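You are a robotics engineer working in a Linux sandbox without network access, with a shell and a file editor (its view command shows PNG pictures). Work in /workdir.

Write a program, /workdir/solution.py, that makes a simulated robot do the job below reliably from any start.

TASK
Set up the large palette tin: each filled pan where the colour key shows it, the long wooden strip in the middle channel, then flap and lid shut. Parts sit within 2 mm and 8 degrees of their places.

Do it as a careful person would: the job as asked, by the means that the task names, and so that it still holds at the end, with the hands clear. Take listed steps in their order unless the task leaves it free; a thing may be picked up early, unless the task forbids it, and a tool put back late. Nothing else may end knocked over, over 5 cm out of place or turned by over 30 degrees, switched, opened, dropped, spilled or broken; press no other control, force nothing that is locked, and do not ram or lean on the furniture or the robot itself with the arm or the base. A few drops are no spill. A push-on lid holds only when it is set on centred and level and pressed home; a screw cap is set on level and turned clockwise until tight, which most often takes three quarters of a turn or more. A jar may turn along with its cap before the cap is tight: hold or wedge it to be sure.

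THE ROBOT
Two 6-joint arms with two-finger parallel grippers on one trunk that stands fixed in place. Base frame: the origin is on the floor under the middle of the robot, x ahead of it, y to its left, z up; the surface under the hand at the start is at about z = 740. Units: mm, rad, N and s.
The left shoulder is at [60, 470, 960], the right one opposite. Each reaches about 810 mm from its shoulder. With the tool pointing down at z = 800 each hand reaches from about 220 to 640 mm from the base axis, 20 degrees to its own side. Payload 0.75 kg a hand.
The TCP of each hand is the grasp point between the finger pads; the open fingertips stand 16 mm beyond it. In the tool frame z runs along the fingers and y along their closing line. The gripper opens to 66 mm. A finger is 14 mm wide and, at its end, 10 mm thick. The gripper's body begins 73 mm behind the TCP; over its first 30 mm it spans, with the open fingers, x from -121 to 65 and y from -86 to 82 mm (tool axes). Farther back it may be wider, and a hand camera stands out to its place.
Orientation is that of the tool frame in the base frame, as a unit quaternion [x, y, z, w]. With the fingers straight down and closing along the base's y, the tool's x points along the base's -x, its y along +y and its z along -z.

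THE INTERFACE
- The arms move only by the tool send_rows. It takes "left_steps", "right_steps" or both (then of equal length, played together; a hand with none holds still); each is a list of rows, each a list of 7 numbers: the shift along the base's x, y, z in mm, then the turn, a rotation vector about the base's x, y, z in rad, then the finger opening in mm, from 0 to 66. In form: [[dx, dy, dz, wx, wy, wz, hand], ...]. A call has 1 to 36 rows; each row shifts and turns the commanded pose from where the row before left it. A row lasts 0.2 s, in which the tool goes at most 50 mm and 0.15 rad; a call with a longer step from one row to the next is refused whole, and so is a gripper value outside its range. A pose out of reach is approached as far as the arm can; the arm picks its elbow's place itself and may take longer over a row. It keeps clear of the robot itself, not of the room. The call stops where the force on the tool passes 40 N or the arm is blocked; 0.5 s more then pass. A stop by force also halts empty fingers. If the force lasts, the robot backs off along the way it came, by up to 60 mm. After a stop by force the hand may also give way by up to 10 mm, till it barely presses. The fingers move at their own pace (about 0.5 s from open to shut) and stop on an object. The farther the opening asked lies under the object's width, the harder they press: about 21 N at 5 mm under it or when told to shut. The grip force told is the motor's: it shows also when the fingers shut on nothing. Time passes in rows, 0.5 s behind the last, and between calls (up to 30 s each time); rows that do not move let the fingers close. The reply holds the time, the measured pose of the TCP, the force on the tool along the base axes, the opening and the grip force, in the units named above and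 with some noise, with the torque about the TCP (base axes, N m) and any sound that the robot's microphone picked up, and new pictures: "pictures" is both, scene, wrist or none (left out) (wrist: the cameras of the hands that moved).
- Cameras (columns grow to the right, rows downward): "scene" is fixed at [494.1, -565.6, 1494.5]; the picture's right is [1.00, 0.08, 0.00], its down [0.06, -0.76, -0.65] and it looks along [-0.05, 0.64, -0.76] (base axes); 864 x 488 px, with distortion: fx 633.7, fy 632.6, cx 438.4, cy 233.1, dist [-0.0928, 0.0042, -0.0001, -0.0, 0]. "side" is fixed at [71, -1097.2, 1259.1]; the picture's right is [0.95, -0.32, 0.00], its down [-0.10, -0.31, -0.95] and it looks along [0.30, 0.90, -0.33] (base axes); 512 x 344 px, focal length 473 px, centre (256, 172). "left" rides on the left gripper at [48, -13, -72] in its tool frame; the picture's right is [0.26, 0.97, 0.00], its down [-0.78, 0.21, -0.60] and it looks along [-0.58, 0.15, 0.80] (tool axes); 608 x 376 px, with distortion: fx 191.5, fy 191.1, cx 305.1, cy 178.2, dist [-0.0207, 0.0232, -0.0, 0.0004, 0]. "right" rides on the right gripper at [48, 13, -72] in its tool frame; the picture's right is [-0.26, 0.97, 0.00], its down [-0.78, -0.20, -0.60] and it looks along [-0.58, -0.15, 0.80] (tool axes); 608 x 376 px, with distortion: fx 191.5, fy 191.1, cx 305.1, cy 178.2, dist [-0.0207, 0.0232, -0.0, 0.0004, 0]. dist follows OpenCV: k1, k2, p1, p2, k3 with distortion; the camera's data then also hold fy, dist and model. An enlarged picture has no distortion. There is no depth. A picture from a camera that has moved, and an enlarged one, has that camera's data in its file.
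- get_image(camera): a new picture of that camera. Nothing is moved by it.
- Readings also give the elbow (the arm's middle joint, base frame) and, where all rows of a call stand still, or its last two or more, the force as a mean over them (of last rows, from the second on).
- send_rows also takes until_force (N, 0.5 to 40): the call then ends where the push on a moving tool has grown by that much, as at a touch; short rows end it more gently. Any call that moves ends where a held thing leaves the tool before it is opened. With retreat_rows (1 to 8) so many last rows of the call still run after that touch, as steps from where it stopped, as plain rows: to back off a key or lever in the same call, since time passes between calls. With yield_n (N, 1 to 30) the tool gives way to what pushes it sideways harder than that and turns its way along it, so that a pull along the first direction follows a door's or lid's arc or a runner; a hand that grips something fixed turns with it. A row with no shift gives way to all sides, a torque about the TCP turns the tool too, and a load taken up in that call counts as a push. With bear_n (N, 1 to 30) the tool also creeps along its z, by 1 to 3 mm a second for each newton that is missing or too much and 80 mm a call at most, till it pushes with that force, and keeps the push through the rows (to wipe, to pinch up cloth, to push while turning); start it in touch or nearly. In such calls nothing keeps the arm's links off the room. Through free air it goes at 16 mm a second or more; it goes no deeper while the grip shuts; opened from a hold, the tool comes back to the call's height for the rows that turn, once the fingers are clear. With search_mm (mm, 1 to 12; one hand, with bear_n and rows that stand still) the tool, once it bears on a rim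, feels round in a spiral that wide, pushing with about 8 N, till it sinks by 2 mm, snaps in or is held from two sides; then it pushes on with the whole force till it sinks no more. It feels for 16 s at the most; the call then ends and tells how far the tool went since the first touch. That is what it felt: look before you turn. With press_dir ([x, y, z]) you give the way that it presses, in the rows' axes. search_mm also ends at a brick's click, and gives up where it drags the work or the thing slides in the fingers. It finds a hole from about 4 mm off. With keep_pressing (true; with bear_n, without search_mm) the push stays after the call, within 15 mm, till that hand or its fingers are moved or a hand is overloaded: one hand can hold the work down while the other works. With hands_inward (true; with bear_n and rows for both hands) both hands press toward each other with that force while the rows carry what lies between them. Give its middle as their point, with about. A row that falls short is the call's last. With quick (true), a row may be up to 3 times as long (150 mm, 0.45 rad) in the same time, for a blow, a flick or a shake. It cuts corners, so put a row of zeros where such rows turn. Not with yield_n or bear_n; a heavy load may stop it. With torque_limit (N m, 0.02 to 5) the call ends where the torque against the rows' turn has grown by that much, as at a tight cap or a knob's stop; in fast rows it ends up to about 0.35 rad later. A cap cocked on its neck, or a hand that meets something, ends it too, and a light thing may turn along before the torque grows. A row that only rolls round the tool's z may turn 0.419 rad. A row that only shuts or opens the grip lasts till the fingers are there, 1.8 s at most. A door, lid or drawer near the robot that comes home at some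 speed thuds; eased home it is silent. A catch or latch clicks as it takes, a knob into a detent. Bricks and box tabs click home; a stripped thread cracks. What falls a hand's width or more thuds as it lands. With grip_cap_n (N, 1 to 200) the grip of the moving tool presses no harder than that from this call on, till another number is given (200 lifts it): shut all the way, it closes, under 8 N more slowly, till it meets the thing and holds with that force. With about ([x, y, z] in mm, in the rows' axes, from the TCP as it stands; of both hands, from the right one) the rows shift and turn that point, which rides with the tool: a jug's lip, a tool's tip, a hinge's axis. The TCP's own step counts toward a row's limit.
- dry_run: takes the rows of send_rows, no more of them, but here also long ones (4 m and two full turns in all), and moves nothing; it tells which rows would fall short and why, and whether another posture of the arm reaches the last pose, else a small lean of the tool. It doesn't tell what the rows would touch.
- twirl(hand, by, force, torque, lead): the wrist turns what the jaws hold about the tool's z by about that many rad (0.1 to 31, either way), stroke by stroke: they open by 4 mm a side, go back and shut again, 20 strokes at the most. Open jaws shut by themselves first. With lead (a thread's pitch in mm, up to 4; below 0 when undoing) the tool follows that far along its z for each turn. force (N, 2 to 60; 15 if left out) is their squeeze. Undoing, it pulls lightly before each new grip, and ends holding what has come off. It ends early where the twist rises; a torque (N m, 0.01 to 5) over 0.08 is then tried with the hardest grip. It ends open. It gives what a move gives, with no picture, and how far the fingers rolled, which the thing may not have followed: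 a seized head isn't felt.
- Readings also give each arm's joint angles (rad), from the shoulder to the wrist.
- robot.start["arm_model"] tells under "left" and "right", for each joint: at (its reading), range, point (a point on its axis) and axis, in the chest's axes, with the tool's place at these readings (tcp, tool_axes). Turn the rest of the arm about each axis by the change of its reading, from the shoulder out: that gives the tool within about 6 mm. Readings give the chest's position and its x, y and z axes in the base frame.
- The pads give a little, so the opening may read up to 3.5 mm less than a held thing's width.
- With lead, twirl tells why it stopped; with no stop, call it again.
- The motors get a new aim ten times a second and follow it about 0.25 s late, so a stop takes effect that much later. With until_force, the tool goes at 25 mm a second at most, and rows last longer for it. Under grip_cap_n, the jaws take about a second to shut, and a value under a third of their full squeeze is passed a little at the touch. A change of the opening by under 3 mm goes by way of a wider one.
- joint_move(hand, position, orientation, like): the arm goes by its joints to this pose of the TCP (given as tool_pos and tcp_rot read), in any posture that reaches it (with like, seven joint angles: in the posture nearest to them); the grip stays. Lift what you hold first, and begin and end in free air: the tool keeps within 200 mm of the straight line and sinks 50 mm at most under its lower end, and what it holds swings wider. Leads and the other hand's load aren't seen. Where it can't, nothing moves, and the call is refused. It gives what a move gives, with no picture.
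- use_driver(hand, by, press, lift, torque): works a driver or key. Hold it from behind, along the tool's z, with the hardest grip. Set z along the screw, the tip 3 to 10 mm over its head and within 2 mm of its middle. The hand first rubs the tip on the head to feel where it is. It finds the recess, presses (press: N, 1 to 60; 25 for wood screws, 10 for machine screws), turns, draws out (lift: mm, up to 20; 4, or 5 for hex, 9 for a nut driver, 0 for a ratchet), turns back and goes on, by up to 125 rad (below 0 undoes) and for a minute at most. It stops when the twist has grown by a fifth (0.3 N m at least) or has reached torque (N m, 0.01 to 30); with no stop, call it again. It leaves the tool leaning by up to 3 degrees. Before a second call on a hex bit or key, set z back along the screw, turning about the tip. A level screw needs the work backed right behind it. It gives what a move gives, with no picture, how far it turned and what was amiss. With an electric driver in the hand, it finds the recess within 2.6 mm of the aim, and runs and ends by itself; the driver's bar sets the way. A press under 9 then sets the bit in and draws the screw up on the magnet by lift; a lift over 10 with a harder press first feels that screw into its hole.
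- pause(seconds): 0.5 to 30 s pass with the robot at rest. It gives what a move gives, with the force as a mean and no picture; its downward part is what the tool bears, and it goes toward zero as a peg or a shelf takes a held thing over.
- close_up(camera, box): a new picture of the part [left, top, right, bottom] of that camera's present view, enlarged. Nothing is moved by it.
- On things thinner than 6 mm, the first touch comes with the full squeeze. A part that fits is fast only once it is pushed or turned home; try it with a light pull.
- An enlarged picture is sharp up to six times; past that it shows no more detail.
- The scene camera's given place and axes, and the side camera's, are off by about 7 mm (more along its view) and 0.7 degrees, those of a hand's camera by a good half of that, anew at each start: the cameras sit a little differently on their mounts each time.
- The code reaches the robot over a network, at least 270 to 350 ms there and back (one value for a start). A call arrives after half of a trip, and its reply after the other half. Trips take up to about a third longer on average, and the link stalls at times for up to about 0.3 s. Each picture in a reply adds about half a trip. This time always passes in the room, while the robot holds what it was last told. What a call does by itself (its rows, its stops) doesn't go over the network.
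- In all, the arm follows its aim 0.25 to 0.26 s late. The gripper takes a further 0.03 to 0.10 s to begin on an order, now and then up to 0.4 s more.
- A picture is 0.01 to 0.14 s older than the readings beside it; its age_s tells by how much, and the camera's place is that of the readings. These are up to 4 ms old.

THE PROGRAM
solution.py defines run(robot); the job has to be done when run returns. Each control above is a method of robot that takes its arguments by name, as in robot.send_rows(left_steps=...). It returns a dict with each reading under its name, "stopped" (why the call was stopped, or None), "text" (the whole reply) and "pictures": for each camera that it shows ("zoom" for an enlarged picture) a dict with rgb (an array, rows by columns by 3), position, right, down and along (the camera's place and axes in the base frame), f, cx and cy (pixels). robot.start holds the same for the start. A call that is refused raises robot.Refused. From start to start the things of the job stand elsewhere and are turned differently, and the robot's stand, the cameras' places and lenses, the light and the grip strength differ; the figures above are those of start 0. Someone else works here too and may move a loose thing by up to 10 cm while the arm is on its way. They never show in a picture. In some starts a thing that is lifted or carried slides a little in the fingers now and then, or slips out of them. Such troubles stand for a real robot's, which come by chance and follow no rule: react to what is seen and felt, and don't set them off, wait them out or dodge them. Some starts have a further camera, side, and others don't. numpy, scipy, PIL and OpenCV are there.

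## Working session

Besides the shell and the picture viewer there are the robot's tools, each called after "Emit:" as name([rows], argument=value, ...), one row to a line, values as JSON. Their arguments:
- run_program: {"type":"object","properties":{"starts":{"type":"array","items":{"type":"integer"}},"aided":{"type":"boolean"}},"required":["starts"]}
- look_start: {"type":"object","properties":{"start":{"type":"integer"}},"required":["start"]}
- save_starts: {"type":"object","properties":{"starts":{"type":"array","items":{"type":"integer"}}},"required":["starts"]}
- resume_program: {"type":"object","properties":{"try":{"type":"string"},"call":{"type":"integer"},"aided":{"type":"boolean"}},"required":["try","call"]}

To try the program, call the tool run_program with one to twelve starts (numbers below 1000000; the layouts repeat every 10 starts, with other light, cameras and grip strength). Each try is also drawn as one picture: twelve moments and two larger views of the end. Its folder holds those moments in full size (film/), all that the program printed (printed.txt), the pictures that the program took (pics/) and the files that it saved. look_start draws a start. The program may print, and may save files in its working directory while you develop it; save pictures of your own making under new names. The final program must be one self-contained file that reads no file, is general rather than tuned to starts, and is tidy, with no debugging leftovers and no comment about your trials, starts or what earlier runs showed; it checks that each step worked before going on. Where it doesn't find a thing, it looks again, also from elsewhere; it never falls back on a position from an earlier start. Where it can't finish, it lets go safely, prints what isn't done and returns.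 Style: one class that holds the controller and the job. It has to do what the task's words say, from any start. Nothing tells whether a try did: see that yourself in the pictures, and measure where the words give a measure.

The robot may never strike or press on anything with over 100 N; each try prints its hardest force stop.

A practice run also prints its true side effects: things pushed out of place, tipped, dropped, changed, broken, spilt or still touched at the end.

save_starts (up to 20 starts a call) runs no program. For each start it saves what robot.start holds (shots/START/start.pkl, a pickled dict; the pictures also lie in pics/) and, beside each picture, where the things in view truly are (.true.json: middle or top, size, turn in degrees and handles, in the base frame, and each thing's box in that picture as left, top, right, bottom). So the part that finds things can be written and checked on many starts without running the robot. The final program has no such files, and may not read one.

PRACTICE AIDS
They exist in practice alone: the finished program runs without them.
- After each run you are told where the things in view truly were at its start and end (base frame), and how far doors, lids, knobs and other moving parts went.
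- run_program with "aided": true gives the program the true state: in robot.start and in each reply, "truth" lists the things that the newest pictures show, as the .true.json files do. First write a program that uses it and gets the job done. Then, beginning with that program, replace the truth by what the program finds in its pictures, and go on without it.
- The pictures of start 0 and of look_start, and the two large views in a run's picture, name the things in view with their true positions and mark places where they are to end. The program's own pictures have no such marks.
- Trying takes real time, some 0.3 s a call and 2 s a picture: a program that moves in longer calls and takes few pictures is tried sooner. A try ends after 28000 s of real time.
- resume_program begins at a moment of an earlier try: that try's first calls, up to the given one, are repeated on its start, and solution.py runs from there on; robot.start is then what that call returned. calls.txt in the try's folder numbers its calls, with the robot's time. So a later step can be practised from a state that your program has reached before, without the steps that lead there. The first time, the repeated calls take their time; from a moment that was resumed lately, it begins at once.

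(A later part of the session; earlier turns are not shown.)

```bash
cd /workdir && cat src/p5_seeing.py
```

```text
    # ---- Looking and calibrating ------------------------------------------------------------------

    def view_of(self, hand, points, margin=1.5):
        """An enlarged picture round these points from a hand's camera, with the fingers masked by a margin."""
        lens, camera = self.lens[hand], self.camera(hand)
        local = apply(inverse(camera), points)
        flat = local[:, :2] / np.maximum(local[:, 2:], 20)
        off_axis = np.minimum(np.sum(flat ** 2, axis=1, keepdims=True), 2.5)
        flat *= 1 + lens["dist"][0] * off_axis + lens["dist"][1] * off_axis ** 2
        pixels, size = lens["f"] * flat + (lens["cx"], lens["cy"]), np.array(lens["rgb"].shape[1::-1])
        low, high = np.clip([pixels.min(axis=0), pixels.max(axis=0)], 0, size * (1, 0.6))
        half = size * np.clip(((high - low) / size).max() / 2, 1 / 12, 0.32)
        middle = np.clip((low + high) / 2, half, size - half)
        box = np.r_[middle - half, middle + half].round().astype(int).tolist()
        view = make_view(self.robot.close_up(camera=hand, box=box)["pictures"]["zoom"], camera)
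        view.hand, view.motors = hand, self.motors(hand)
        for backs in ((0, 50), (50, 80)) if margin else ():
            for finger in finger_points(self.reading[hand + "_finger_gap"], backs):
                cover(view, apply(self.tool(hand), finger), margin)
        return view

    def look_from(self, hand, point, distance, heading, lean=0.0, unlike=()):
        """Take a hand's camera to see a point, as nearly from this distance, heading and lean as it can.

        The line of sight is to differ from those of the views in unlike.
        """
        options = product((1, 1.25, 1.6), (0, 0.3, -0.3, 0.6, -0.6, 1, -1, 1.6, -1.6), np.arange(-3, 7) * 0.14)
        boxes, mount = self.obstacles(), self.mount(hand)
        for far, turn, tip in sorted(options, key=lambda o: 2 * o[0] + abs(o[1]) + 1.5 * abs(o[2] - lean)):
            axes = tool_axes(heading + turn, tip)
            t = pose(axes, point - axes @ apply(mount, far * distance * SIGHT))
            sight = unit(point - (t @ mount)[:3, 3])
            if (all(sight @ unit(point - view.camera[:3, 3]) < 0.88 for view in unlike)
                    and t[2, 3] > HOVER - 5 and self.reachable(hand, t) and self.room_clear(t, OPEN)
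                    and self.things_clear(t, OPEN, boxes, 14, self.held[hand]) and self.travel(hand, t)):
                return True
        return False

    def sighting(self, view, fit, predict, wobble):
        """A fitted pose in the camera's frame, with predict(state) for what the calibration makes of it."""
        return SimpleNamespace(pose=inverse(view.camera) @ fit.pose, predict=predict,
                               used=np.r_[self.part(view.hand), np.arange(24, len(self.state))[-3:]],
                               noise=fit_noise(fit, view, wobble))

    def weigh(self, sighting):
        """How the prediction misses a sighting, in its axes, and how that changes with the calibration."""
        def miss(state):
            t = inverse(sighting.pose) @ sighting.predict(state)
            return np.r_[t[:3, 3], rotvec(t)]

        now, slope = miss(self.state), np.zeros((6, len(self.state)))
        for i in sighting.used:
            slope[:, i] = (miss(self.state + 1e-5 * (np.arange(len(self.state)) == i)) - now) / 1e-5
        return now, slope

    def unsure(self, predict):
        """The doubt (mm and rad, its own axes) in a pose that the calibration predicts."""
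        _, slope = self.weigh(SimpleNamespace(pose=predict(self.state), predict=predict, used=range(len(self.state))))
        return np.sqrt(np.diag(slope @ self.doubt @ slope.T))

    def surprise(self, sighting):
        miss, slope = self.weigh(sighting)
        return miss @ np.linalg.solve(slope @ self.doubt @ slope.T + sighting.noise, miss)

    def learn(self, sighting):
        """Fit the calibration anew to its first and its latest sightings."""
        self.sightings.append(sighting)
        del self.sightings[20:-20]
        prior = np.r_[ARM_DOUBT, ARM_DOUBT, np.tile((1e4, 1e4, 1e2), self.stands)] ** -2
        for _ in range(8):
            information, pull = np.diag(prior), -prior * self.state
            for seen in self.sightings:
                miss, slope = self.weigh(seen)
                weight = np.linalg.inv(seen.noise)
                weight /= 1 + miss @ weight @ miss / 40
                information += slope.T @ weight @ slope
                pull -= slope.T @ weight @ miss
            self.doubt = np.linalg.inv(information)
            self.state = self.state + self.doubt @ pull
            if pull @ self.doubt @ pull < 2:
                break

    def find_fingers(self, hand):
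        """Calibrate where the hand's camera sits, from the fingers' outlines. Returns whether they showed."""
        edges = finger_model(self.reading[hand + "_finger_gap"])
        view = self.view_of(hand, square(self.tool(hand) @ pose(position=(0, 0, 8)), 22, 50), margin=0)
        guess = view.camera @ inverse(self.nominal_mount[hand])
        fit = max((fit_pose([view], lambda eye: edges, guess @ pose(position=shift), ARM_DOUBT[6:],
                            (5, 3, 1.5, 0.7, 0.5), "lit") for shift in product((0, -6, 6), repeat=3)),
                  key=lambda fit: fit.count)
        if fit.share > 0.78:
            self.learn(self.sighting(view, fit, lambda state: inverse(self.mount(hand, state)), 0.3 * WOBBLE))
        return fit.share > 0.78

    # ---- Seeing the tin ---------------------------------------------------------------------------

    def tray_edges(self):
        """The edges inside the tin, with those of the pans seated there."""
        pans = [placed(thing.seat, PART_EDGES[PAN][::3]) for thing in self.seated.values() if thing.half == PAN]
        return np.concatenate([TRAY_EDGES, *pans])

    def tin_edges(self):
        """A function that gives the tin's edges that show from an eye, as its leaves and its filling now are."""
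        edges = [BODY_EDGES] + [LEAF_EDGES[leaf] for leaf in self.angle.items() if leaf in LEAF_EDGES]
        edges = np.concatenate(edges if self.angle["flap"] else edges + [self.tray_edges()])
        boxes = [(t, low + 0.5, high - (0.5, 0.5, 1)) for t, low, high in self.tin_boxes()]
        return lambda eye: showing(edges, eye, boxes)

    def fit_tin(self, view, guess, spread, reach, turn):
        """Fit the tin from a guess, trying places within a reach and a turn of that unless it fits well."""
        edges = self.tin_edges()
        fit = fit_pose([view], edges, guess, spread, (2, 1, 0.6))
        if fit.share > 0.92:
            return fit
        places = edge_places(view, guess, edges(apply(inverse(guess), view.camera[:3, 3])), reach, turn)
        return best_fit([fit] + [fit_pose([view], edges, t, spread, (3, 2, 1, 0.6)) for t in places])

    def search_tin(self, view):
        """Fit the open tin wherever it is in the view, however badly the camera is placed; None if it isn't there."""
        eye, ray, spread = view.camera[:3, 3], view.camera[:3, :3] @ SIGHT, (25, 25, 15, 0.06, 0.06, 0.15)
        top = top_view(view, TABLE + 12, eye + ray * (TABLE - eye[2]) / ray[2], 330, 3.0)
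        outer, fits = np.concatenate([BODY_EDGES, LEAF_EDGES["flap", 0.0], LEAF_EDGES["lid", 0.0]]), []
        for _, t in tin_places(top):
            t = fit_pose([view], lambda eye: showing(outer, eye), shifted(t, -12 * UP), spread, (12, 8, 5, 3)).pose
            fits.append(fit_pose([view], self.tin_edges(), t, spread, (2, 1, 0.6)))
        fit = fits and self.fit_tin(view, best_fit(fits).pose, spread, 25, 0.05)
        return fit if fits and fit.share > 0.75 and fit.count > 200 else None

    def see_tin(self, view, search=False):
        """The tin's pose as this view gives it, or None. The calibration learns from it."""
        def predictor(stand):
            return lambda state: inverse(self.camera(view.hand, view.motors, state)) @ self.tin(state, stand)

        def credible(fit):
            near = np.abs(fit.pose - self.tin())[:2, 3].max() < 9
            return fit.count >= 60 and fit.share >= (0.62 if near else 0.76) + 0.1 * (fit.count < 100)

        fit = None
        if self.stands:
            spread = self.unsure(predictor(-1)) + (4, 4, 0.8, 0.004, 0.004, 0.04)
            scopes = ((28, 0.155), (130, 0.35))[:1 + search]
            fit = next(filter(credible, (self.fit_tin(view, self.tin(), spread, *scope) for scope in scopes)), None)
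        if search and (fit is None or fit.share < 0.8) and not any(self.angle.values()):
            fit = max(filter(None, (fit, self.search_tin(view))), key=lambda fit: fit.score, default=None)
        if fit is None:
            return None
        if not self.stands or self.surprise(self.sighting(view, fit, predictor(-1), WOBBLE)) > 40:
            self.state = np.r_[self.state, fit.pose[:2, 3], yaw_of(fit.pose)]
        sighting = self.sighting(view, fit, predictor(self.stands - 1), WOBBLE)
        self.learn(sighting)
        view.camera = self.camera(view.hand, view.motors)
        return view.camera @ sighting.pose

    def inward(self, hand):
        """The heading from a hand's own side of the table to the other."""
        return -np.sign(self.shoulder[hand][1]) * np.pi / 2

    def find_tin(self, hand):
        """Look over the table from one place after another till the tin is found."""
        middle = self.tin()[:3, 3] if self.stands else np.array([420.0, 0.0, TABLE])
        side = np.sign(self.shoulder[hand][1])
        for turn, (x, y) in product((1, 0.4), ((0, 0), (0, 100), (0, -100), (0, 200), (-60, 50), (60, -50))):
            point = middle + (x, side * y, 0)
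            if self.look_from(hand, point, 350, turn * self.inward(hand)):
                view = self.view_of(hand, square(pose(position=point), 240, 150), margin=4)
                if self.see_tin(view, search=True) is not None:
                    return
        raise RuntimeError("the tin was not found")

    def calibrate(self, hand):
        """Find the arm's and its camera's true geometry by looking at the tin from all round."""
        self.find_tin(hand)
        placed_fingers, inward = self.find_fingers(hand), self.inward(hand)
        for distance, turn, lean in ((290, 0, 0.1), (250, -1, -0.3), (210, 0.5, 0.6), (190, 1, 0), (160, 1, 0.45)):
            tin = self.tin()
            if self.look_from(hand, tin[:3, 3], distance, turn * inward, lean):
                if self.see_tin(self.view_of(hand, square(tin, 110, 100), margin=3), search=True) is None:
                    self.find_tin(hand)
                placed_fingers = placed_fingers or self.find_fingers(hand)
        if not placed_fingers:
            raise RuntimeError(f"the {hand} hand's fingers could not be made out in its camera")

    def read_key(self):
        """Read the colours from the key inside the lid."""
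        for turn in (0, 0.4, -0.4, 1.0):
            card = self.tin() @ pose(position=SWATCHES.mean(axis=0))
            hand = self.nearest(card[:3, 3])
            if self.look_from(hand, card[:3, 3], 270, wrap(yaw_of(card), np.pi) + turn, 0.1):
                view = self.view_of(hand, square(card, 75, 95))
                tin = self.see_tin(view)
                if tin is None:
                    self.find_tin(hand)
                    continue
                for place, swatch in enumerate(SWATCHES):
                    colour, white = (colour_at(view, tin @ pose(position=swatch - (x, 0, 0)), 7, 5) for x in (0, 20))
                    if colour is not None and white is not None:
                        self.key[place] = tint(colour, white)
            if len(self.key) == len(SLOTS):
                return
        raise RuntimeError("the colour key could not be read")

    # ---- Seeing the parts -------------------------------------------------------------------------

    def parts_in(self, view, half, centre, half_size):
        """The parts of a size that lie on the table round a point, as this view shows them."""
        top, found = top_view(view, TABLE + PART_HEIGHT, centre, half_size, 0.7 if half == PAN else 1.5), []
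        for rating, t in pan_places(top) if half == PAN else strip_places(top):
            if rating > 0.28 and not self.in_tin(t, 4):
                fit = fit_part([view], half, shifted(t, (0, 0, -PART_HEIGHT)), (3, 3, 1.5, 0.006, 0.006, 0.12),
                               (3, 3, 2), moved(self.tin(), self.tin_boxes()))
                colour = pan_tint(view, fit.pose) if half == PAN else 0
                if fit.share > 0.42 and colour is not None:
                    found.append(SimpleNamespace(pose=flat_pose(*fit.pose[:2, 3], TABLE, yaw_of(fit.pose)), half=half,
                                                 tint=colour, rating=rating, place="strip" if half == STRIP else None))
        return found

    def note(self, found):
        """Add what was found with bare table round it to the loose parts, each part as it showed best."""
        def on_bare(thing):
            ring = outline(thing.half[0] + 12, thing.half[1] + 12, 10, 0, 5)[:, 0]
            return np.mean(self.room_round(apply(thing.pose, ring)) > 1)

        for new in sorted(found, key=lambda thing: -thing.rating * on_bare(thing)):
            if new.half == STRIP:
                again = self.known("strip")
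            else:
                again = any(old.half == PAN and np.hypot(*(old.pose - new.pose)[:2, 3]) < 16 for old in self.loose)
            if not again and on_bare(new) > 0.12 and new.pose[0, 3] < self.card_foot:
                self.loose.append(new)

    def known(self, place):
        return place in self.seated or any(thing.place == place for thing in self.loose)

    def scan(self, hand, point, heading, distance=330):
        """Look at a stretch of the table and note its colours. Returns the parts that show on it."""
        if not self.look_from(hand, point, distance, heading):
            return []
        reach = distance / 330
        view = self.view_of(hand, square(flat_pose(*point, heading), 75 * reach, 130 * reach))
        self.see_tin(view)
        pans = self.parts_in(view, PAN, point, 175 * reach)
        for box in moved(self.tin(), [TIN_BODY, *map(self.leaf_box, LEAVES)]):
            cover(view, corners(box), 0)
        seen = cv2.erode(in_sight(view, GROUND).astype(np.uint8), np.ones((3, 3))) > 0
        self.ground[seen] = sample(cv2.GaussianBlur(view.rgb, (0, 0), 2), project(view, GROUND))[seen]
        return pans + self.parts_in(view, STRIP, point, 240 * reach)

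    def survey(self, lanes=(115,)):
        """Look over the table afresh, along lanes at these distances on either side of the tin."""
        hands = sorted(HANDS, key=self.parked)
        self.find_tin(hands[0])
        self.loose, self.ground[:] = [thing for thing in self.loose if not on_table(thing.pose)], np.nan
        tin, found = self.tin(), []
        for hand, lane, x in product(hands, lanes, (275, 385, 495, 605)):
            side = np.sign(self.shoulder[hand][1])
            found += self.scan(hand, np.array([x, tin[1, 3] + side * lane, TABLE]), -0.26 * side)
        for point in apply(tin, [(-100, -40, 0), (-100, 40, 0)]) if self.angle["flap"] else ():
            found += self.scan(self.nearest(point), point, yaw_of(tin), 240)
        self.map_table()
        self.note(found)
        self.assign()

    def map_table(self):
        """Mark where the table is bare, and find the foot of the standing key behind it."""
        shade = np.log(self.ground + 10)
        hue = shade - shade.mean(axis=2, keepdims=True)
        x, y, _ = np.moveaxis(apply(inverse(self.tin()), GROUND), 2, 0)
        beside = (np.abs(x) < 130) & (np.abs(np.abs(y) - 130) < 35)
        self.bare = np.linalg.norm(hue - np.nanmedian(hue[beside], axis=0), axis=2) < 0.1
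        share = self.bare[np.abs(GROUND[:, 0, 1] - self.tin()[1, 3]) < 170].mean(axis=0)
        self.card_foot = max(GROUND[0, share > 0.25, 0].max(initial=0), NEAREST_CARD - 30)

    def assign(self):
        """Give each loose pan the open place whose colour on the key suits it, if one does."""
        pans = [thing for thing in self.loose if thing.half == PAN]
        places = [place for place in self.key if place not in self.seated]
        cost = np.array([np.linalg.norm(pan.tint - self.key[place]) for pan in pans for place in places])
        cost = np.minimum(cost, SAME_TINT).reshape(len(pans), len(places))
        for pan in pans:
            pan.place = None
        for row, column in zip(*linear_sum_assignment(cost)):
            if cost[row, column] < SAME_TINT:
                pans[row].place = places[column]

    def two_views(self, hand, point, half_size):
        """Views of a point from above and from aslant. In the tin, only those that it shows in, and placed by it."""
        views, bearing, inside = [], self.bearing(hand, point), self.in_tin(pose(position=point))
        across = bearing + wrap(yaw_of(self.tin()) - bearing, np.pi)
        for heading, lean in ((bearing, 0.0), (across, 0.6), (bearing + 0.6, 0.3), (bearing - 0.6, 0.3)):
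            if len(views) < 2 and self.look_from(hand, point, 115 + 0.9 * half_size, heading, lean, views):
                view = self.view_of(hand, square(pose(position=point), half_size, half_size))
                view.tin = self.see_tin(view)
                if view.tin is not None or not inside:
                    views.append(view)
        for view in views if inside else ():
            view.camera = self.tin() @ inverse(view.tin) @ view.camera
        return views

    def fit_seated(self, views, thing):
        """Fit a part as lying flat in its place."""
        return fit_part(views, thing.half, self.seat(thing.place), (1, 1, 0.05, 0.001, 0.001, 0.03), (2, 1, 0.5),
                        self.obstacles(without=thing) if thing.half == STRIP else ())

    def guesses(self, view, thing, point):
        """Poses from which to fit a part that lies round a point, maybe raised and tilted by what is under it."""
        eye, top = view.camera[:3, 3], top_view(view, point[2], point, 60 + thing.half[1], 1.0)
        if thing.half == PAN:
            taken = [self.seat(place) for place in self.seated] + [other.pose for other in self.loose]
            rims = [place for place in pan_places(top) if all(np.hypot(*(place[1] - t)[:2, 3]) > 6 for t in taken)]
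            places, tilts = paint_places(top, thing.tint) + rims[:3], (0.25, 0.2)
        else:
            places, tilts = strip_places(top), (0.05, 0.2)
            for x, y in product((0, 3, -3), (3, -3, 8, -8)) if self.in_tin(pose(position=point)) else ():
                yield self.seat("strip") @ pose(rot((0.035 * np.sign(y), 0, 0)), (x, y, 2.7 + abs(x)))
        for (_, t), z, tilt in product(places, (11, 16, 21, 27), ((0, 0), (1, 0), (-1, 0), (0, 1), (0, -1))):
            t = shifted(t, (eye - t[:3, 3]) * (TABLE + z - t[2, 3]) / (eye[2] - t[2, 3]))
            yield t @ pose(rot(np.r_[np.multiply(tilt, tilts), 0])) @ pose(position=(0, 0, -PART_HEIGHT))

    def locate(self, hand, thing, point):
        """Find a part near a point, however it lies, and note it as seated or loose. Returns whether it showed."""
        def like_it(fit):
            return (resembles(views[0], fit, thing) and colour_at(views[0], shifted(fit.pose, 10 * UP), 7, 7) is not None
                    and separation([part_box(shifted(fit.pose, 3 * UP), thing.half)], boxes) > -4)

        point = np.array([*point[:2], TABLE + 14])
        views, boxes = self.two_views(hand, point, 45 + 0.6 * thing.half[1]), self.obstacles(without=thing)
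        if not views:
            return False
        fits = [self.fit_seated(views, thing)]
        fits[0].score *= 1.15
        if fits[0].share < 0.85 or not like_it(fits[0]):
            fits += [fit_part(views, thing.half, guess, (3, 3, 3, 0.2, 0.2, 0.15), (3, 2, 1, 0.5), boxes)
                     for guess in self.guesses(views[0], thing, point)]
        fit = next(filter(like_it, sorted(fits, key=lambda fit: -fit.score)), None)
        if fit is None:
            return False
        thing.pose = fit.pose
        if not self.in_tin(fit.pose) and fit.pose[2, 3] < TABLE + 6 and fit.pose[2, 2] > 0.98:
            thing.pose = flat_pose(*fit.pose[:2, 3], TABLE, yaw_of(fit.pose))
        if self.sits(thing):
            thing.seat = inverse(self.tin()) @ thing.pose
            self.seated[thing.place] = thing
        else:
            self.loose.append(thing)
        return True

    def off_seat(self, thing):
        """A part's pose relative to its seat."""
        return max(both_ways(inverse(self.seat(thing.place)) @ thing.pose), key=lambda t: t[0, 0])

    def sits(self, thing):
        t = self.off_seat(thing)
        return np.abs(t[:2, 3]).max() < 2 and apply(t, RIMS[thing.half])[:, 2].max() < PART_HEIGHT + 2.2
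```

```bash
cd /workdir && cat src/p6_plan.py src/p7_handling.py
```

```text
    # ---- Planning ---------------------------------------------------------------------------------

    def seat(self, place):
        """The pose of a part in its place."""
        return self.tin() @ SEATS[place]

    def strain(self, hand, t, gap, boxes, margin):
        """How awkward it is for a hand to come down to a pose from above; infinite if it can't."""
        q = self.motors_for(hand, t)
        if not (in_range(q) and self.reachable(hand, shifted(t, (0, 0, CROSSING - t[2, 3])))
                and self.room_clear(t, gap, LOW_BODY)
                and all(self.things_clear(shifted(t, (0, 0, z)), gap, boxes, margin) for z in (0, 14, 30))):
            return np.inf
        return awkwardness(q) + 3 * (not self.room_clear(t, gap))

    def release_height(self, load, at, boxes):
        """How near to its seat a part can be brought before the fingers would meet the tin or what is in it."""
        t = at @ inverse(load.hold)
        return next((z for z in np.arange(0.6, 14, 0.6)
                     if self.things_clear(shifted(t, (0, 0, z)), load.width + 5, boxes, 0.8)), 14.0)

    def picks(self, thing, at, final, boxes):
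        """The ways in which either hand can lift a part from a pose, the plainest first."""
        above = (at, np.array([-thing.half[0], -thing.half[1], 8]), np.array([*thing.half, 45]))
        if separation([above], boxes) < -1.5:
            return
        for way, hand, source in product(grips(thing.half, final), HANDS, both_ways(at)):
            name = (thing.place, hand, way.width, way.lean)
            if self.attempts[name] >= 3:
                continue
            for gap, margin, extra in ((way.width + 12, 2, 0), (way.width + 6, 0.8, 1.5)):
                cost = self.strain(hand, source @ inverse(way.hold), gap, boxes, margin)
                if cost < np.inf:
                    yield SimpleNamespace(hand=hand, way=way, source=source, gap=gap, name=name,
                                          cost=way.cost + cost + extra + self.attempts[name])
                    break

    def best_move(self, picks, target, boxes, seating):
        """The plainest of these picks that can put the part down at the target, or None."""
        best, (opening, margin) = None, (5, 0.5) if seating else (12, 4)
        for pick in picks:
            if best is not None and pick.way.cost + 0.1 * seating > best.cost:
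                break
            for end in both_ways(target):
                t = end @ inverse(pick.way.hold)
                if not self.reachable(pick.hand, t):
                    continue
                drop = self.release_height(pick.way, end, boxes) if seating else 0
                cost = pick.cost + drop / 6 + self.strain(pick.hand, shifted(t, (0, 0, drop)),
                                                          pick.way.width + opening, boxes, margin)
                tin_in_view = abs(apply(inverse(self.tin()) @ t, (35, 0, 0))[1]) < 83
                cost += 1.2 * (seating and not tin_in_view)
                if cost < (np.inf if best is None else best.cost):
                    best = SimpleNamespace(**{**vars(pick), "cost": cost}, target=end, seating=seating,
                                           action=self.transfer)
        return best

    def seating_move(self, thing, at=None):
        """How a part can go straight into its place, from where it lies or from a pose, with the flap open."""
        angle, self.angle["flap"] = self.angle["flap"], 0.0
        boxes = self.obstacles(without=thing)
        self.angle["flap"] = angle
        picks = self.picks(thing, thing.pose if at is None else at, True, boxes)
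        return self.best_move(picks, self.seat(thing.place), boxes, True)

    def room_round(self, points):
        """How far the bare table reaches round these points."""
        room = GROUND_CELL * cv2.distanceTransform(self.bare.astype(np.uint8), cv2.DIST_L2, 3)
        return sample(room, (np.atleast_2d(points)[None, :, :2] - GROUND[0, 0, :2]) / GROUND_CELL)[0]

    def free_spots(self, thing):
        """Poses on the bare table, clear of the open tin and the other parts, that a part may be left at."""
        tin, points = self.tin(), GROUND[::4, ::4].reshape(-1, 3)
        boxes = [part_box(other.pose, other.half) for other in self.loose if other is not thing]
        boxes.append((tin, np.array([-150, -90, 0]), np.array([160, 90, PART_HEIGHT])))
        room = self.room_round(points)
        reach = np.max([np.linalg.norm(points - shoulder, axis=1) for shoulder in self.shoulder.values()], axis=0)
        detour = np.linalg.norm(points - tin[:3, 3], axis=1) + np.linalg.norm(points - thing.pose[:3, 3], axis=1)
        for index in np.argsort(reach + 0.3 * detour - 2 * np.minimum(room, 36)):
            for yaw in np.radians((0, 90, 45, 135, 22, 68, 112, 158)) if room[index] > 20 else ():
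                t = flat_pose(*points[index], yaw_of(tin) + yaw)
                if (separation([part_box(t, thing.half)], boxes) > 14
                        and self.room_round(apply(t, RIMS[thing.half])).min() > 11):
                    yield t

    def relay_move(self, thing):
        """How a part can be moved to a spot from where it can go into its place, or else nearer to one."""
        boxes = self.obstacles(without=thing)
        picks, moves = list(islice(self.picks(thing, thing.pose, False, boxes), 30)), []
        for index, spot in enumerate(islice(self.free_spots(thing), 500) if picks else ()):
            move = self.best_move(picks, spot, boxes, False)
            if move is not None:
                onward = self.seating_move(thing, spot)
                move.cost += 20 + index / 100 if onward is None else onward.cost
                moves.append(move)
                if sum(move.cost < 20 for move in moves) >= 8 or len(moves) > 40:
                    break
        return min(moves, key=lambda move: move.cost, default=None)

    def touch(self, point, shift, turn, boxes):
        """The plainest way to set shut fingertips on a point and to shift and turn it, or None."""
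        best, motion = None, pose(rz(turn), point + shift) @ pose(position=-point)
        for lean, heading, hand in product((0, 0.12, -0.12, 0.25, -0.25, 0.4, 0.55, 0.7, 0.8), range(16), HANDS):
            if best is not None and 4 * lean ** 2 > best.cost:
                break
            axes, name = tool_axes(yaw_of(self.tin()) + heading * np.pi / 8, lean), (hand, heading, lean)
            first = pose(axes, point - axes @ (FINGERTIP + (np.sign(lean) * PAD_HALF_WIDTH, 0, 0)))
            cost = 4 * lean ** 2 + 0.2 * self.attempts[name] + self.strain(hand, first, 0, boxes, 0.5)
            if cost < (np.inf if best is None else best.cost) and self.strain(hand, motion @ first, 0, boxes, -4) < 9:
                best = SimpleNamespace(hand=hand, first=first, last=motion @ first, cost=cost, name=name,
                                       action=self.drag)
        return best

    def dragging(self, thing, shift, turn=0.0):
        """How a part can be drawn along under the fingertips."""
        point = apply(thing.pose, (0, 0, PART_HEIGHT))
        point[2] = (point[2] + corners(part_box(thing.pose, thing.half))[:, 2].max()) / 2
        return self.touch(point, shift, turn, self.obstacles(without=thing))

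    def homing_move(self, thing, within=8):
        """How a part that lies in the tin this near to its place can be drawn off the ribs into it."""
        off = self.off_seat(thing)
        if not self.in_tin(thing.pose) or np.hypot(*off[:2, 3]) > within:
            return None
        way = self.tin()[:3, :3] @ np.r_[off[:2, 2] * thing.half - off[:2, 3], 0]
        return self.dragging(thing, unit(way) * min(np.linalg.norm(way) + 4, 24), -1.3 * yaw_of(off))

    def freeing_move(self, thing):
        """How a part that no hand can pick up can be drawn to where one can."""
        if not on_table(thing.pose):
            return self.homing_move(thing, np.inf)
        boxes, options = self.obstacles(without=thing), []
        if next(self.picks(thing, thing.pose, False, boxes), None) is not None:
            return None
        least = min(3, separation([part_box(thing.pose, thing.half)], boxes))
        for length, angle in product((30, 45, 65, 90), np.arange(16) * np.pi / 8):
            way = rz(angle)[:, 0]
            swept = [part_box(shifted(thing.pose, u * length * way), thing.half) for u in np.linspace(0.2, 1, 5)]
            if separation(swept, boxes) >= least and self.room_round(swept[-1][0][:3, 3] + 10 * way)[0] > 8:
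                costs = [pick.cost for pick in islice(self.picks(thing, swept[-1][0], False, boxes), 4)]
                options += [(min(costs) + length / 30, length * way)] if costs else []
        moves = (self.dragging(thing, shift) for _, shift in sorted(options, key=lambda option: option[0]))
        return next(filter(None, moves), None)

    # ---- Picking up and putting down --------------------------------------------------------------

    def lower(self, hand, end, height, tolerance):
        """Lower the fingertips to a pose from a hover this high over it. Returns whether the arm went freely."""
        return (self.settle(hand, shifted(end, (0, 0, height)), FINGERTIP, (tolerance, 2.0))
                and self.sink(hand, FINGERTIP, self.too_high(hand, end)))

    def reach_down(self, hand, end, height, tolerance):
        """Lower the fingertips all the way to a pose. Returns whether nothing held them up."""
        free = self.lower(hand, end, height, tolerance)
        if free and 1 < self.too_high(hand, end) < 4:
            free = self.sink(hand, FINGERTIP, self.too_high(hand, end))
        return free and self.too_high(hand, end) < 1.8

    def too_high(self, hand, end):
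        return (apply(self.tool(hand), FINGERTIP) - apply(end, FINGERTIP))[2]

    def rise(self, hand, gap=None):
        """Go straight up, slowly at first; once the fingers are clear they may open to a gap."""
        t = self.tool(hand)
        heights = np.r_[3, 7, 12, np.linspace(18, over(t)[2, 3] - t[2, 3], 3)]
        gaps = [self.gap[hand]] * 4 + [gap or self.gap[hand]] * 2
        return self.follow(hand, [self.motors_for(hand, shifted(t, (0, 0, z))) for z in heights], 2, gaps)

    def refit(self, hand, thing, at):
        """The pose of a part that should lie near a pose, from a close picture; None if it isn't there."""
        view = self.view_of(hand, square(shifted(at, (0, 0, 6)), thing.half[0] + 14, thing.half[1] + 14))
        tilt, boxes = 0.004 if on_table(at) else 0.02, self.obstacles(without=thing)
        fit = best_fit((fit_part([view], thing.half, at @ pose(position=(x, y, 0)), (6, 6, 0.1, tilt, tilt, 0.15),
                                 (4, 2.5, 1.2), boxes) for x, y in product((0, -4, 4), repeat=2)), at)
        fit = fit_part([view], thing.half, fit.pose, (2, 2, 0.3, tilt, tilt, 0.05), (1.2, 0.6, 0.6), boxes)
        return fit.pose if fit.count >= 30 and resembles(view, fit, thing) else None

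    def holding(self, hand):
        return abs(self.reading[hand + "_finger_gap"] - (self.held[hand].width - 1.5)) < 3.5

    def pick(self, thing, move):
        """Lift a part. Returns whether the hand holds it."""
        hand, hold = move.hand, move.way.hold
        self.gap[hand] = move.gap
        source = self.refit(hand, thing, move.source) if self.travel(hand, over(move.source @ inverse(hold))) else None
        if source is None:
            return False
        thing.pose, t = source, source @ inverse(hold)
        if self.strain(hand, t, move.gap, self.obstacles(without=thing), -1.5) == np.inf:
            return False
        if not self.reach_down(hand, t, 13, (move.gap - move.way.width) / 7):
            self.rise(hand)
            return False
        thing.hold, thing.width = inverse(self.tool(hand)) @ source, move.way.width
        thing.hold[1, 3] = hold[1, 3]
        self.set_gap(hand, move.way.width - 7)
        self.held[hand] = thing
        self.forget(thing)
        return self.rise(hand) and self.holding(hand)

    def forget(self, thing):
        self.loose = [other for other in self.loose if other is not thing]
        self.seated.pop(thing.place, None)

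    def check_hold(self, hand):
        """Measure how the hand holds its part, which may have slid or tipped between the pads."""
        thing, tool = self.held[hand], self.tool(hand)
        top = tool @ thing.hold @ pose(position=(0, 0, PART_HEIGHT))
        view = self.view_of(hand, square(top, thing.half[0] + 8, thing.half[1] + 8), margin=0)
        pivot, along = pose(position=FINGERTIP), np.abs(thing.hold[0, :3]).round()
        spread = np.r_[(1, 1, 2) + 2 * along, 0.08 + 0.12 * along[1], 0.08 + 0.12 * along[0], 0.04]
        tip = 0.2 if thing.half == PAN else 0.06
        guesses = [tool @ pivot @ pose(ry(pitch), (x, 0, 0)) @ inverse(pivot) @ thing.hold
                   for pitch, x in product((0, tip, -tip), (0, 3, -3))]
        fit = best_fit((fit_part([view], thing.half, guess, spread, (2.5, 1.5, 0.8, 0.6), shaded=whitish(thing))
                        for guess in guesses), guesses[0])
        if fit.share > 0.55:
            thing.hold = inverse(tool) @ fit.pose

    def tin_near(self, hand, place):
        """The tin's pose, from a close picture round a place in it; None if it doesn't show there."""
        thing = self.held[hand]
        view = self.view_of(hand, square(shifted(self.seat(place), (0, 0, 12)), 65, 55 + 0.6 * thing.half[1]))
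        cover(view, corners(part_box(self.tool(hand) @ thing.hold, thing.half)), 1.5)
        return self.see_tin(view)

    def let_go(self, hand, opening):
        """Open the fingers by so much more than the part's width, and go up."""
        thing, self.held[hand] = self.held[hand], None
        thing.pose = self.tool(hand) @ thing.hold
        self.set_gap(hand, thing.width + opening)
        self.rise(hand, 50)

    def put_down(self, hand, spot):
        """Leave the held part on the table, if it can be brought there."""
        thing = self.held[hand]
        if self.travel(hand, over(spot @ inverse(thing.hold))) and self.holding(hand):
            self.check_hold(hand)
            if self.lower(hand, shifted(spot, (0, 0, 1)) @ inverse(thing.hold), 8, 3) and self.holding(hand):
                self.let_go(hand, 10)

    def put_aside(self, hand):
        """Leave the held part wherever there is room, or note where it has left the hand."""
        thing, boxes = self.held[hand], self.obstacles()
        spots = (end for spot in self.free_spots(thing) for end in both_ways(spot)
                 if self.strain(hand, end @ inverse(thing.hold), thing.width + 10, boxes, 3) < 4)
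        for spot in chain(islice(spots, 0, 60, 15), [thing.pose]) if self.holding(hand) else ():
            self.put_down(hand, spot)
            if self.held[hand] is None or not self.holding(hand):
                break
        if self.held[hand] is not None:
            self.let_go(hand, 10)

    def put_in(self, hand, local):
        """Let the held part down at a pose in the tin's frame, once pictures show that it hovers right over it."""
        def aim(height):
            return shifted(tin @ local, (0, 0, height)) @ inverse(thing.hold)

        def miss():
            return np.abs(apply(self.tool(hand) @ thing.hold, ends) - apply(tin @ local, ends))[:, :2].max()

        def drop():
            return self.release_height(thing, local, self.tin_boxes() + [TIN_RIBS]) + SPARE

        thing, tin, blind = self.held[hand], self.tin(), False
        ends, tolerance = [(0, s * thing.half[1], 0) for s in (-1, 1)], 1.2 if thing.half == PAN else 0.7
        for attempt in range(9):
            close, hover = attempt > 0 and miss() < 7, max(14, drop() + 3)
            there = (self.settle(hand, aim(hover), apply(thing.hold, ends), (0.7 * tolerance, 2.0)) if close
                     else self.travel(hand, aim(hover + 10)))
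            if not (there and self.holding(hand)):
                return
            seen = self.tin_near(hand, thing.place)
            if seen is None and not blind:
                close, point = False, self.seat(thing.place)[:3, 3]
                blind = self.look_from(hand, point, 150, yaw_of(self.tool(hand) @ pose(ry(np.pi))), 0.3)
                seen = self.tin_near(hand, thing.place)
                if seen is None:
                    self.find_tin(hand)
                    seen, blind = self.tin(), False
            tin = tin if seen is None else seen
            self.check_hold(hand)
            if close and miss() < tolerance * (0.9 + attempt / 10):
                height = drop()
                if self.sink(hand, thing.hold[:3, 3], max(0, self.too_high(hand, aim(height)))) and self.holding(hand):
                    self.let_go(hand, 5 if height > 5 else 8)
                return

    def transfer(self, thing, move):
        """Pick a part up and put it where the move says, or else aside."""
        local = inverse(self.tin()) @ move.target
        if self.pick(thing, move):
            if move.seating:
                self.put_in(move.hand, local)
            else:
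                self.put_down(move.hand, move.target)
        if self.held[move.hand] is not None:
            self.put_aside(move.hand)

    def press(self, touch, depth=PRESS):
        """Press shut fingertips down and draw them along, as a touch says."""
        hand, first, last = touch.hand, shifted(touch.first, -depth * UP), shifted(touch.last, -depth * UP)
        self.gap[hand] = 0
        if self.travel(hand, over(touch.first)):
            if self.lower(hand, first, depth + 6, 2):
                step = max(1.5, np.linalg.norm((last - first)[:3, 3]) / 12)
                self.follow(hand, [self.motors_for(hand, t) for t in self.line(hand, first, last, step)], 2)
            self.rise(hand, 50)

    def drag(self, thing, move):
        """Draw a part along under the fingertips."""
        self.press(move)
        thing.pose = move.last @ inverse(move.first) @ thing.pose
```

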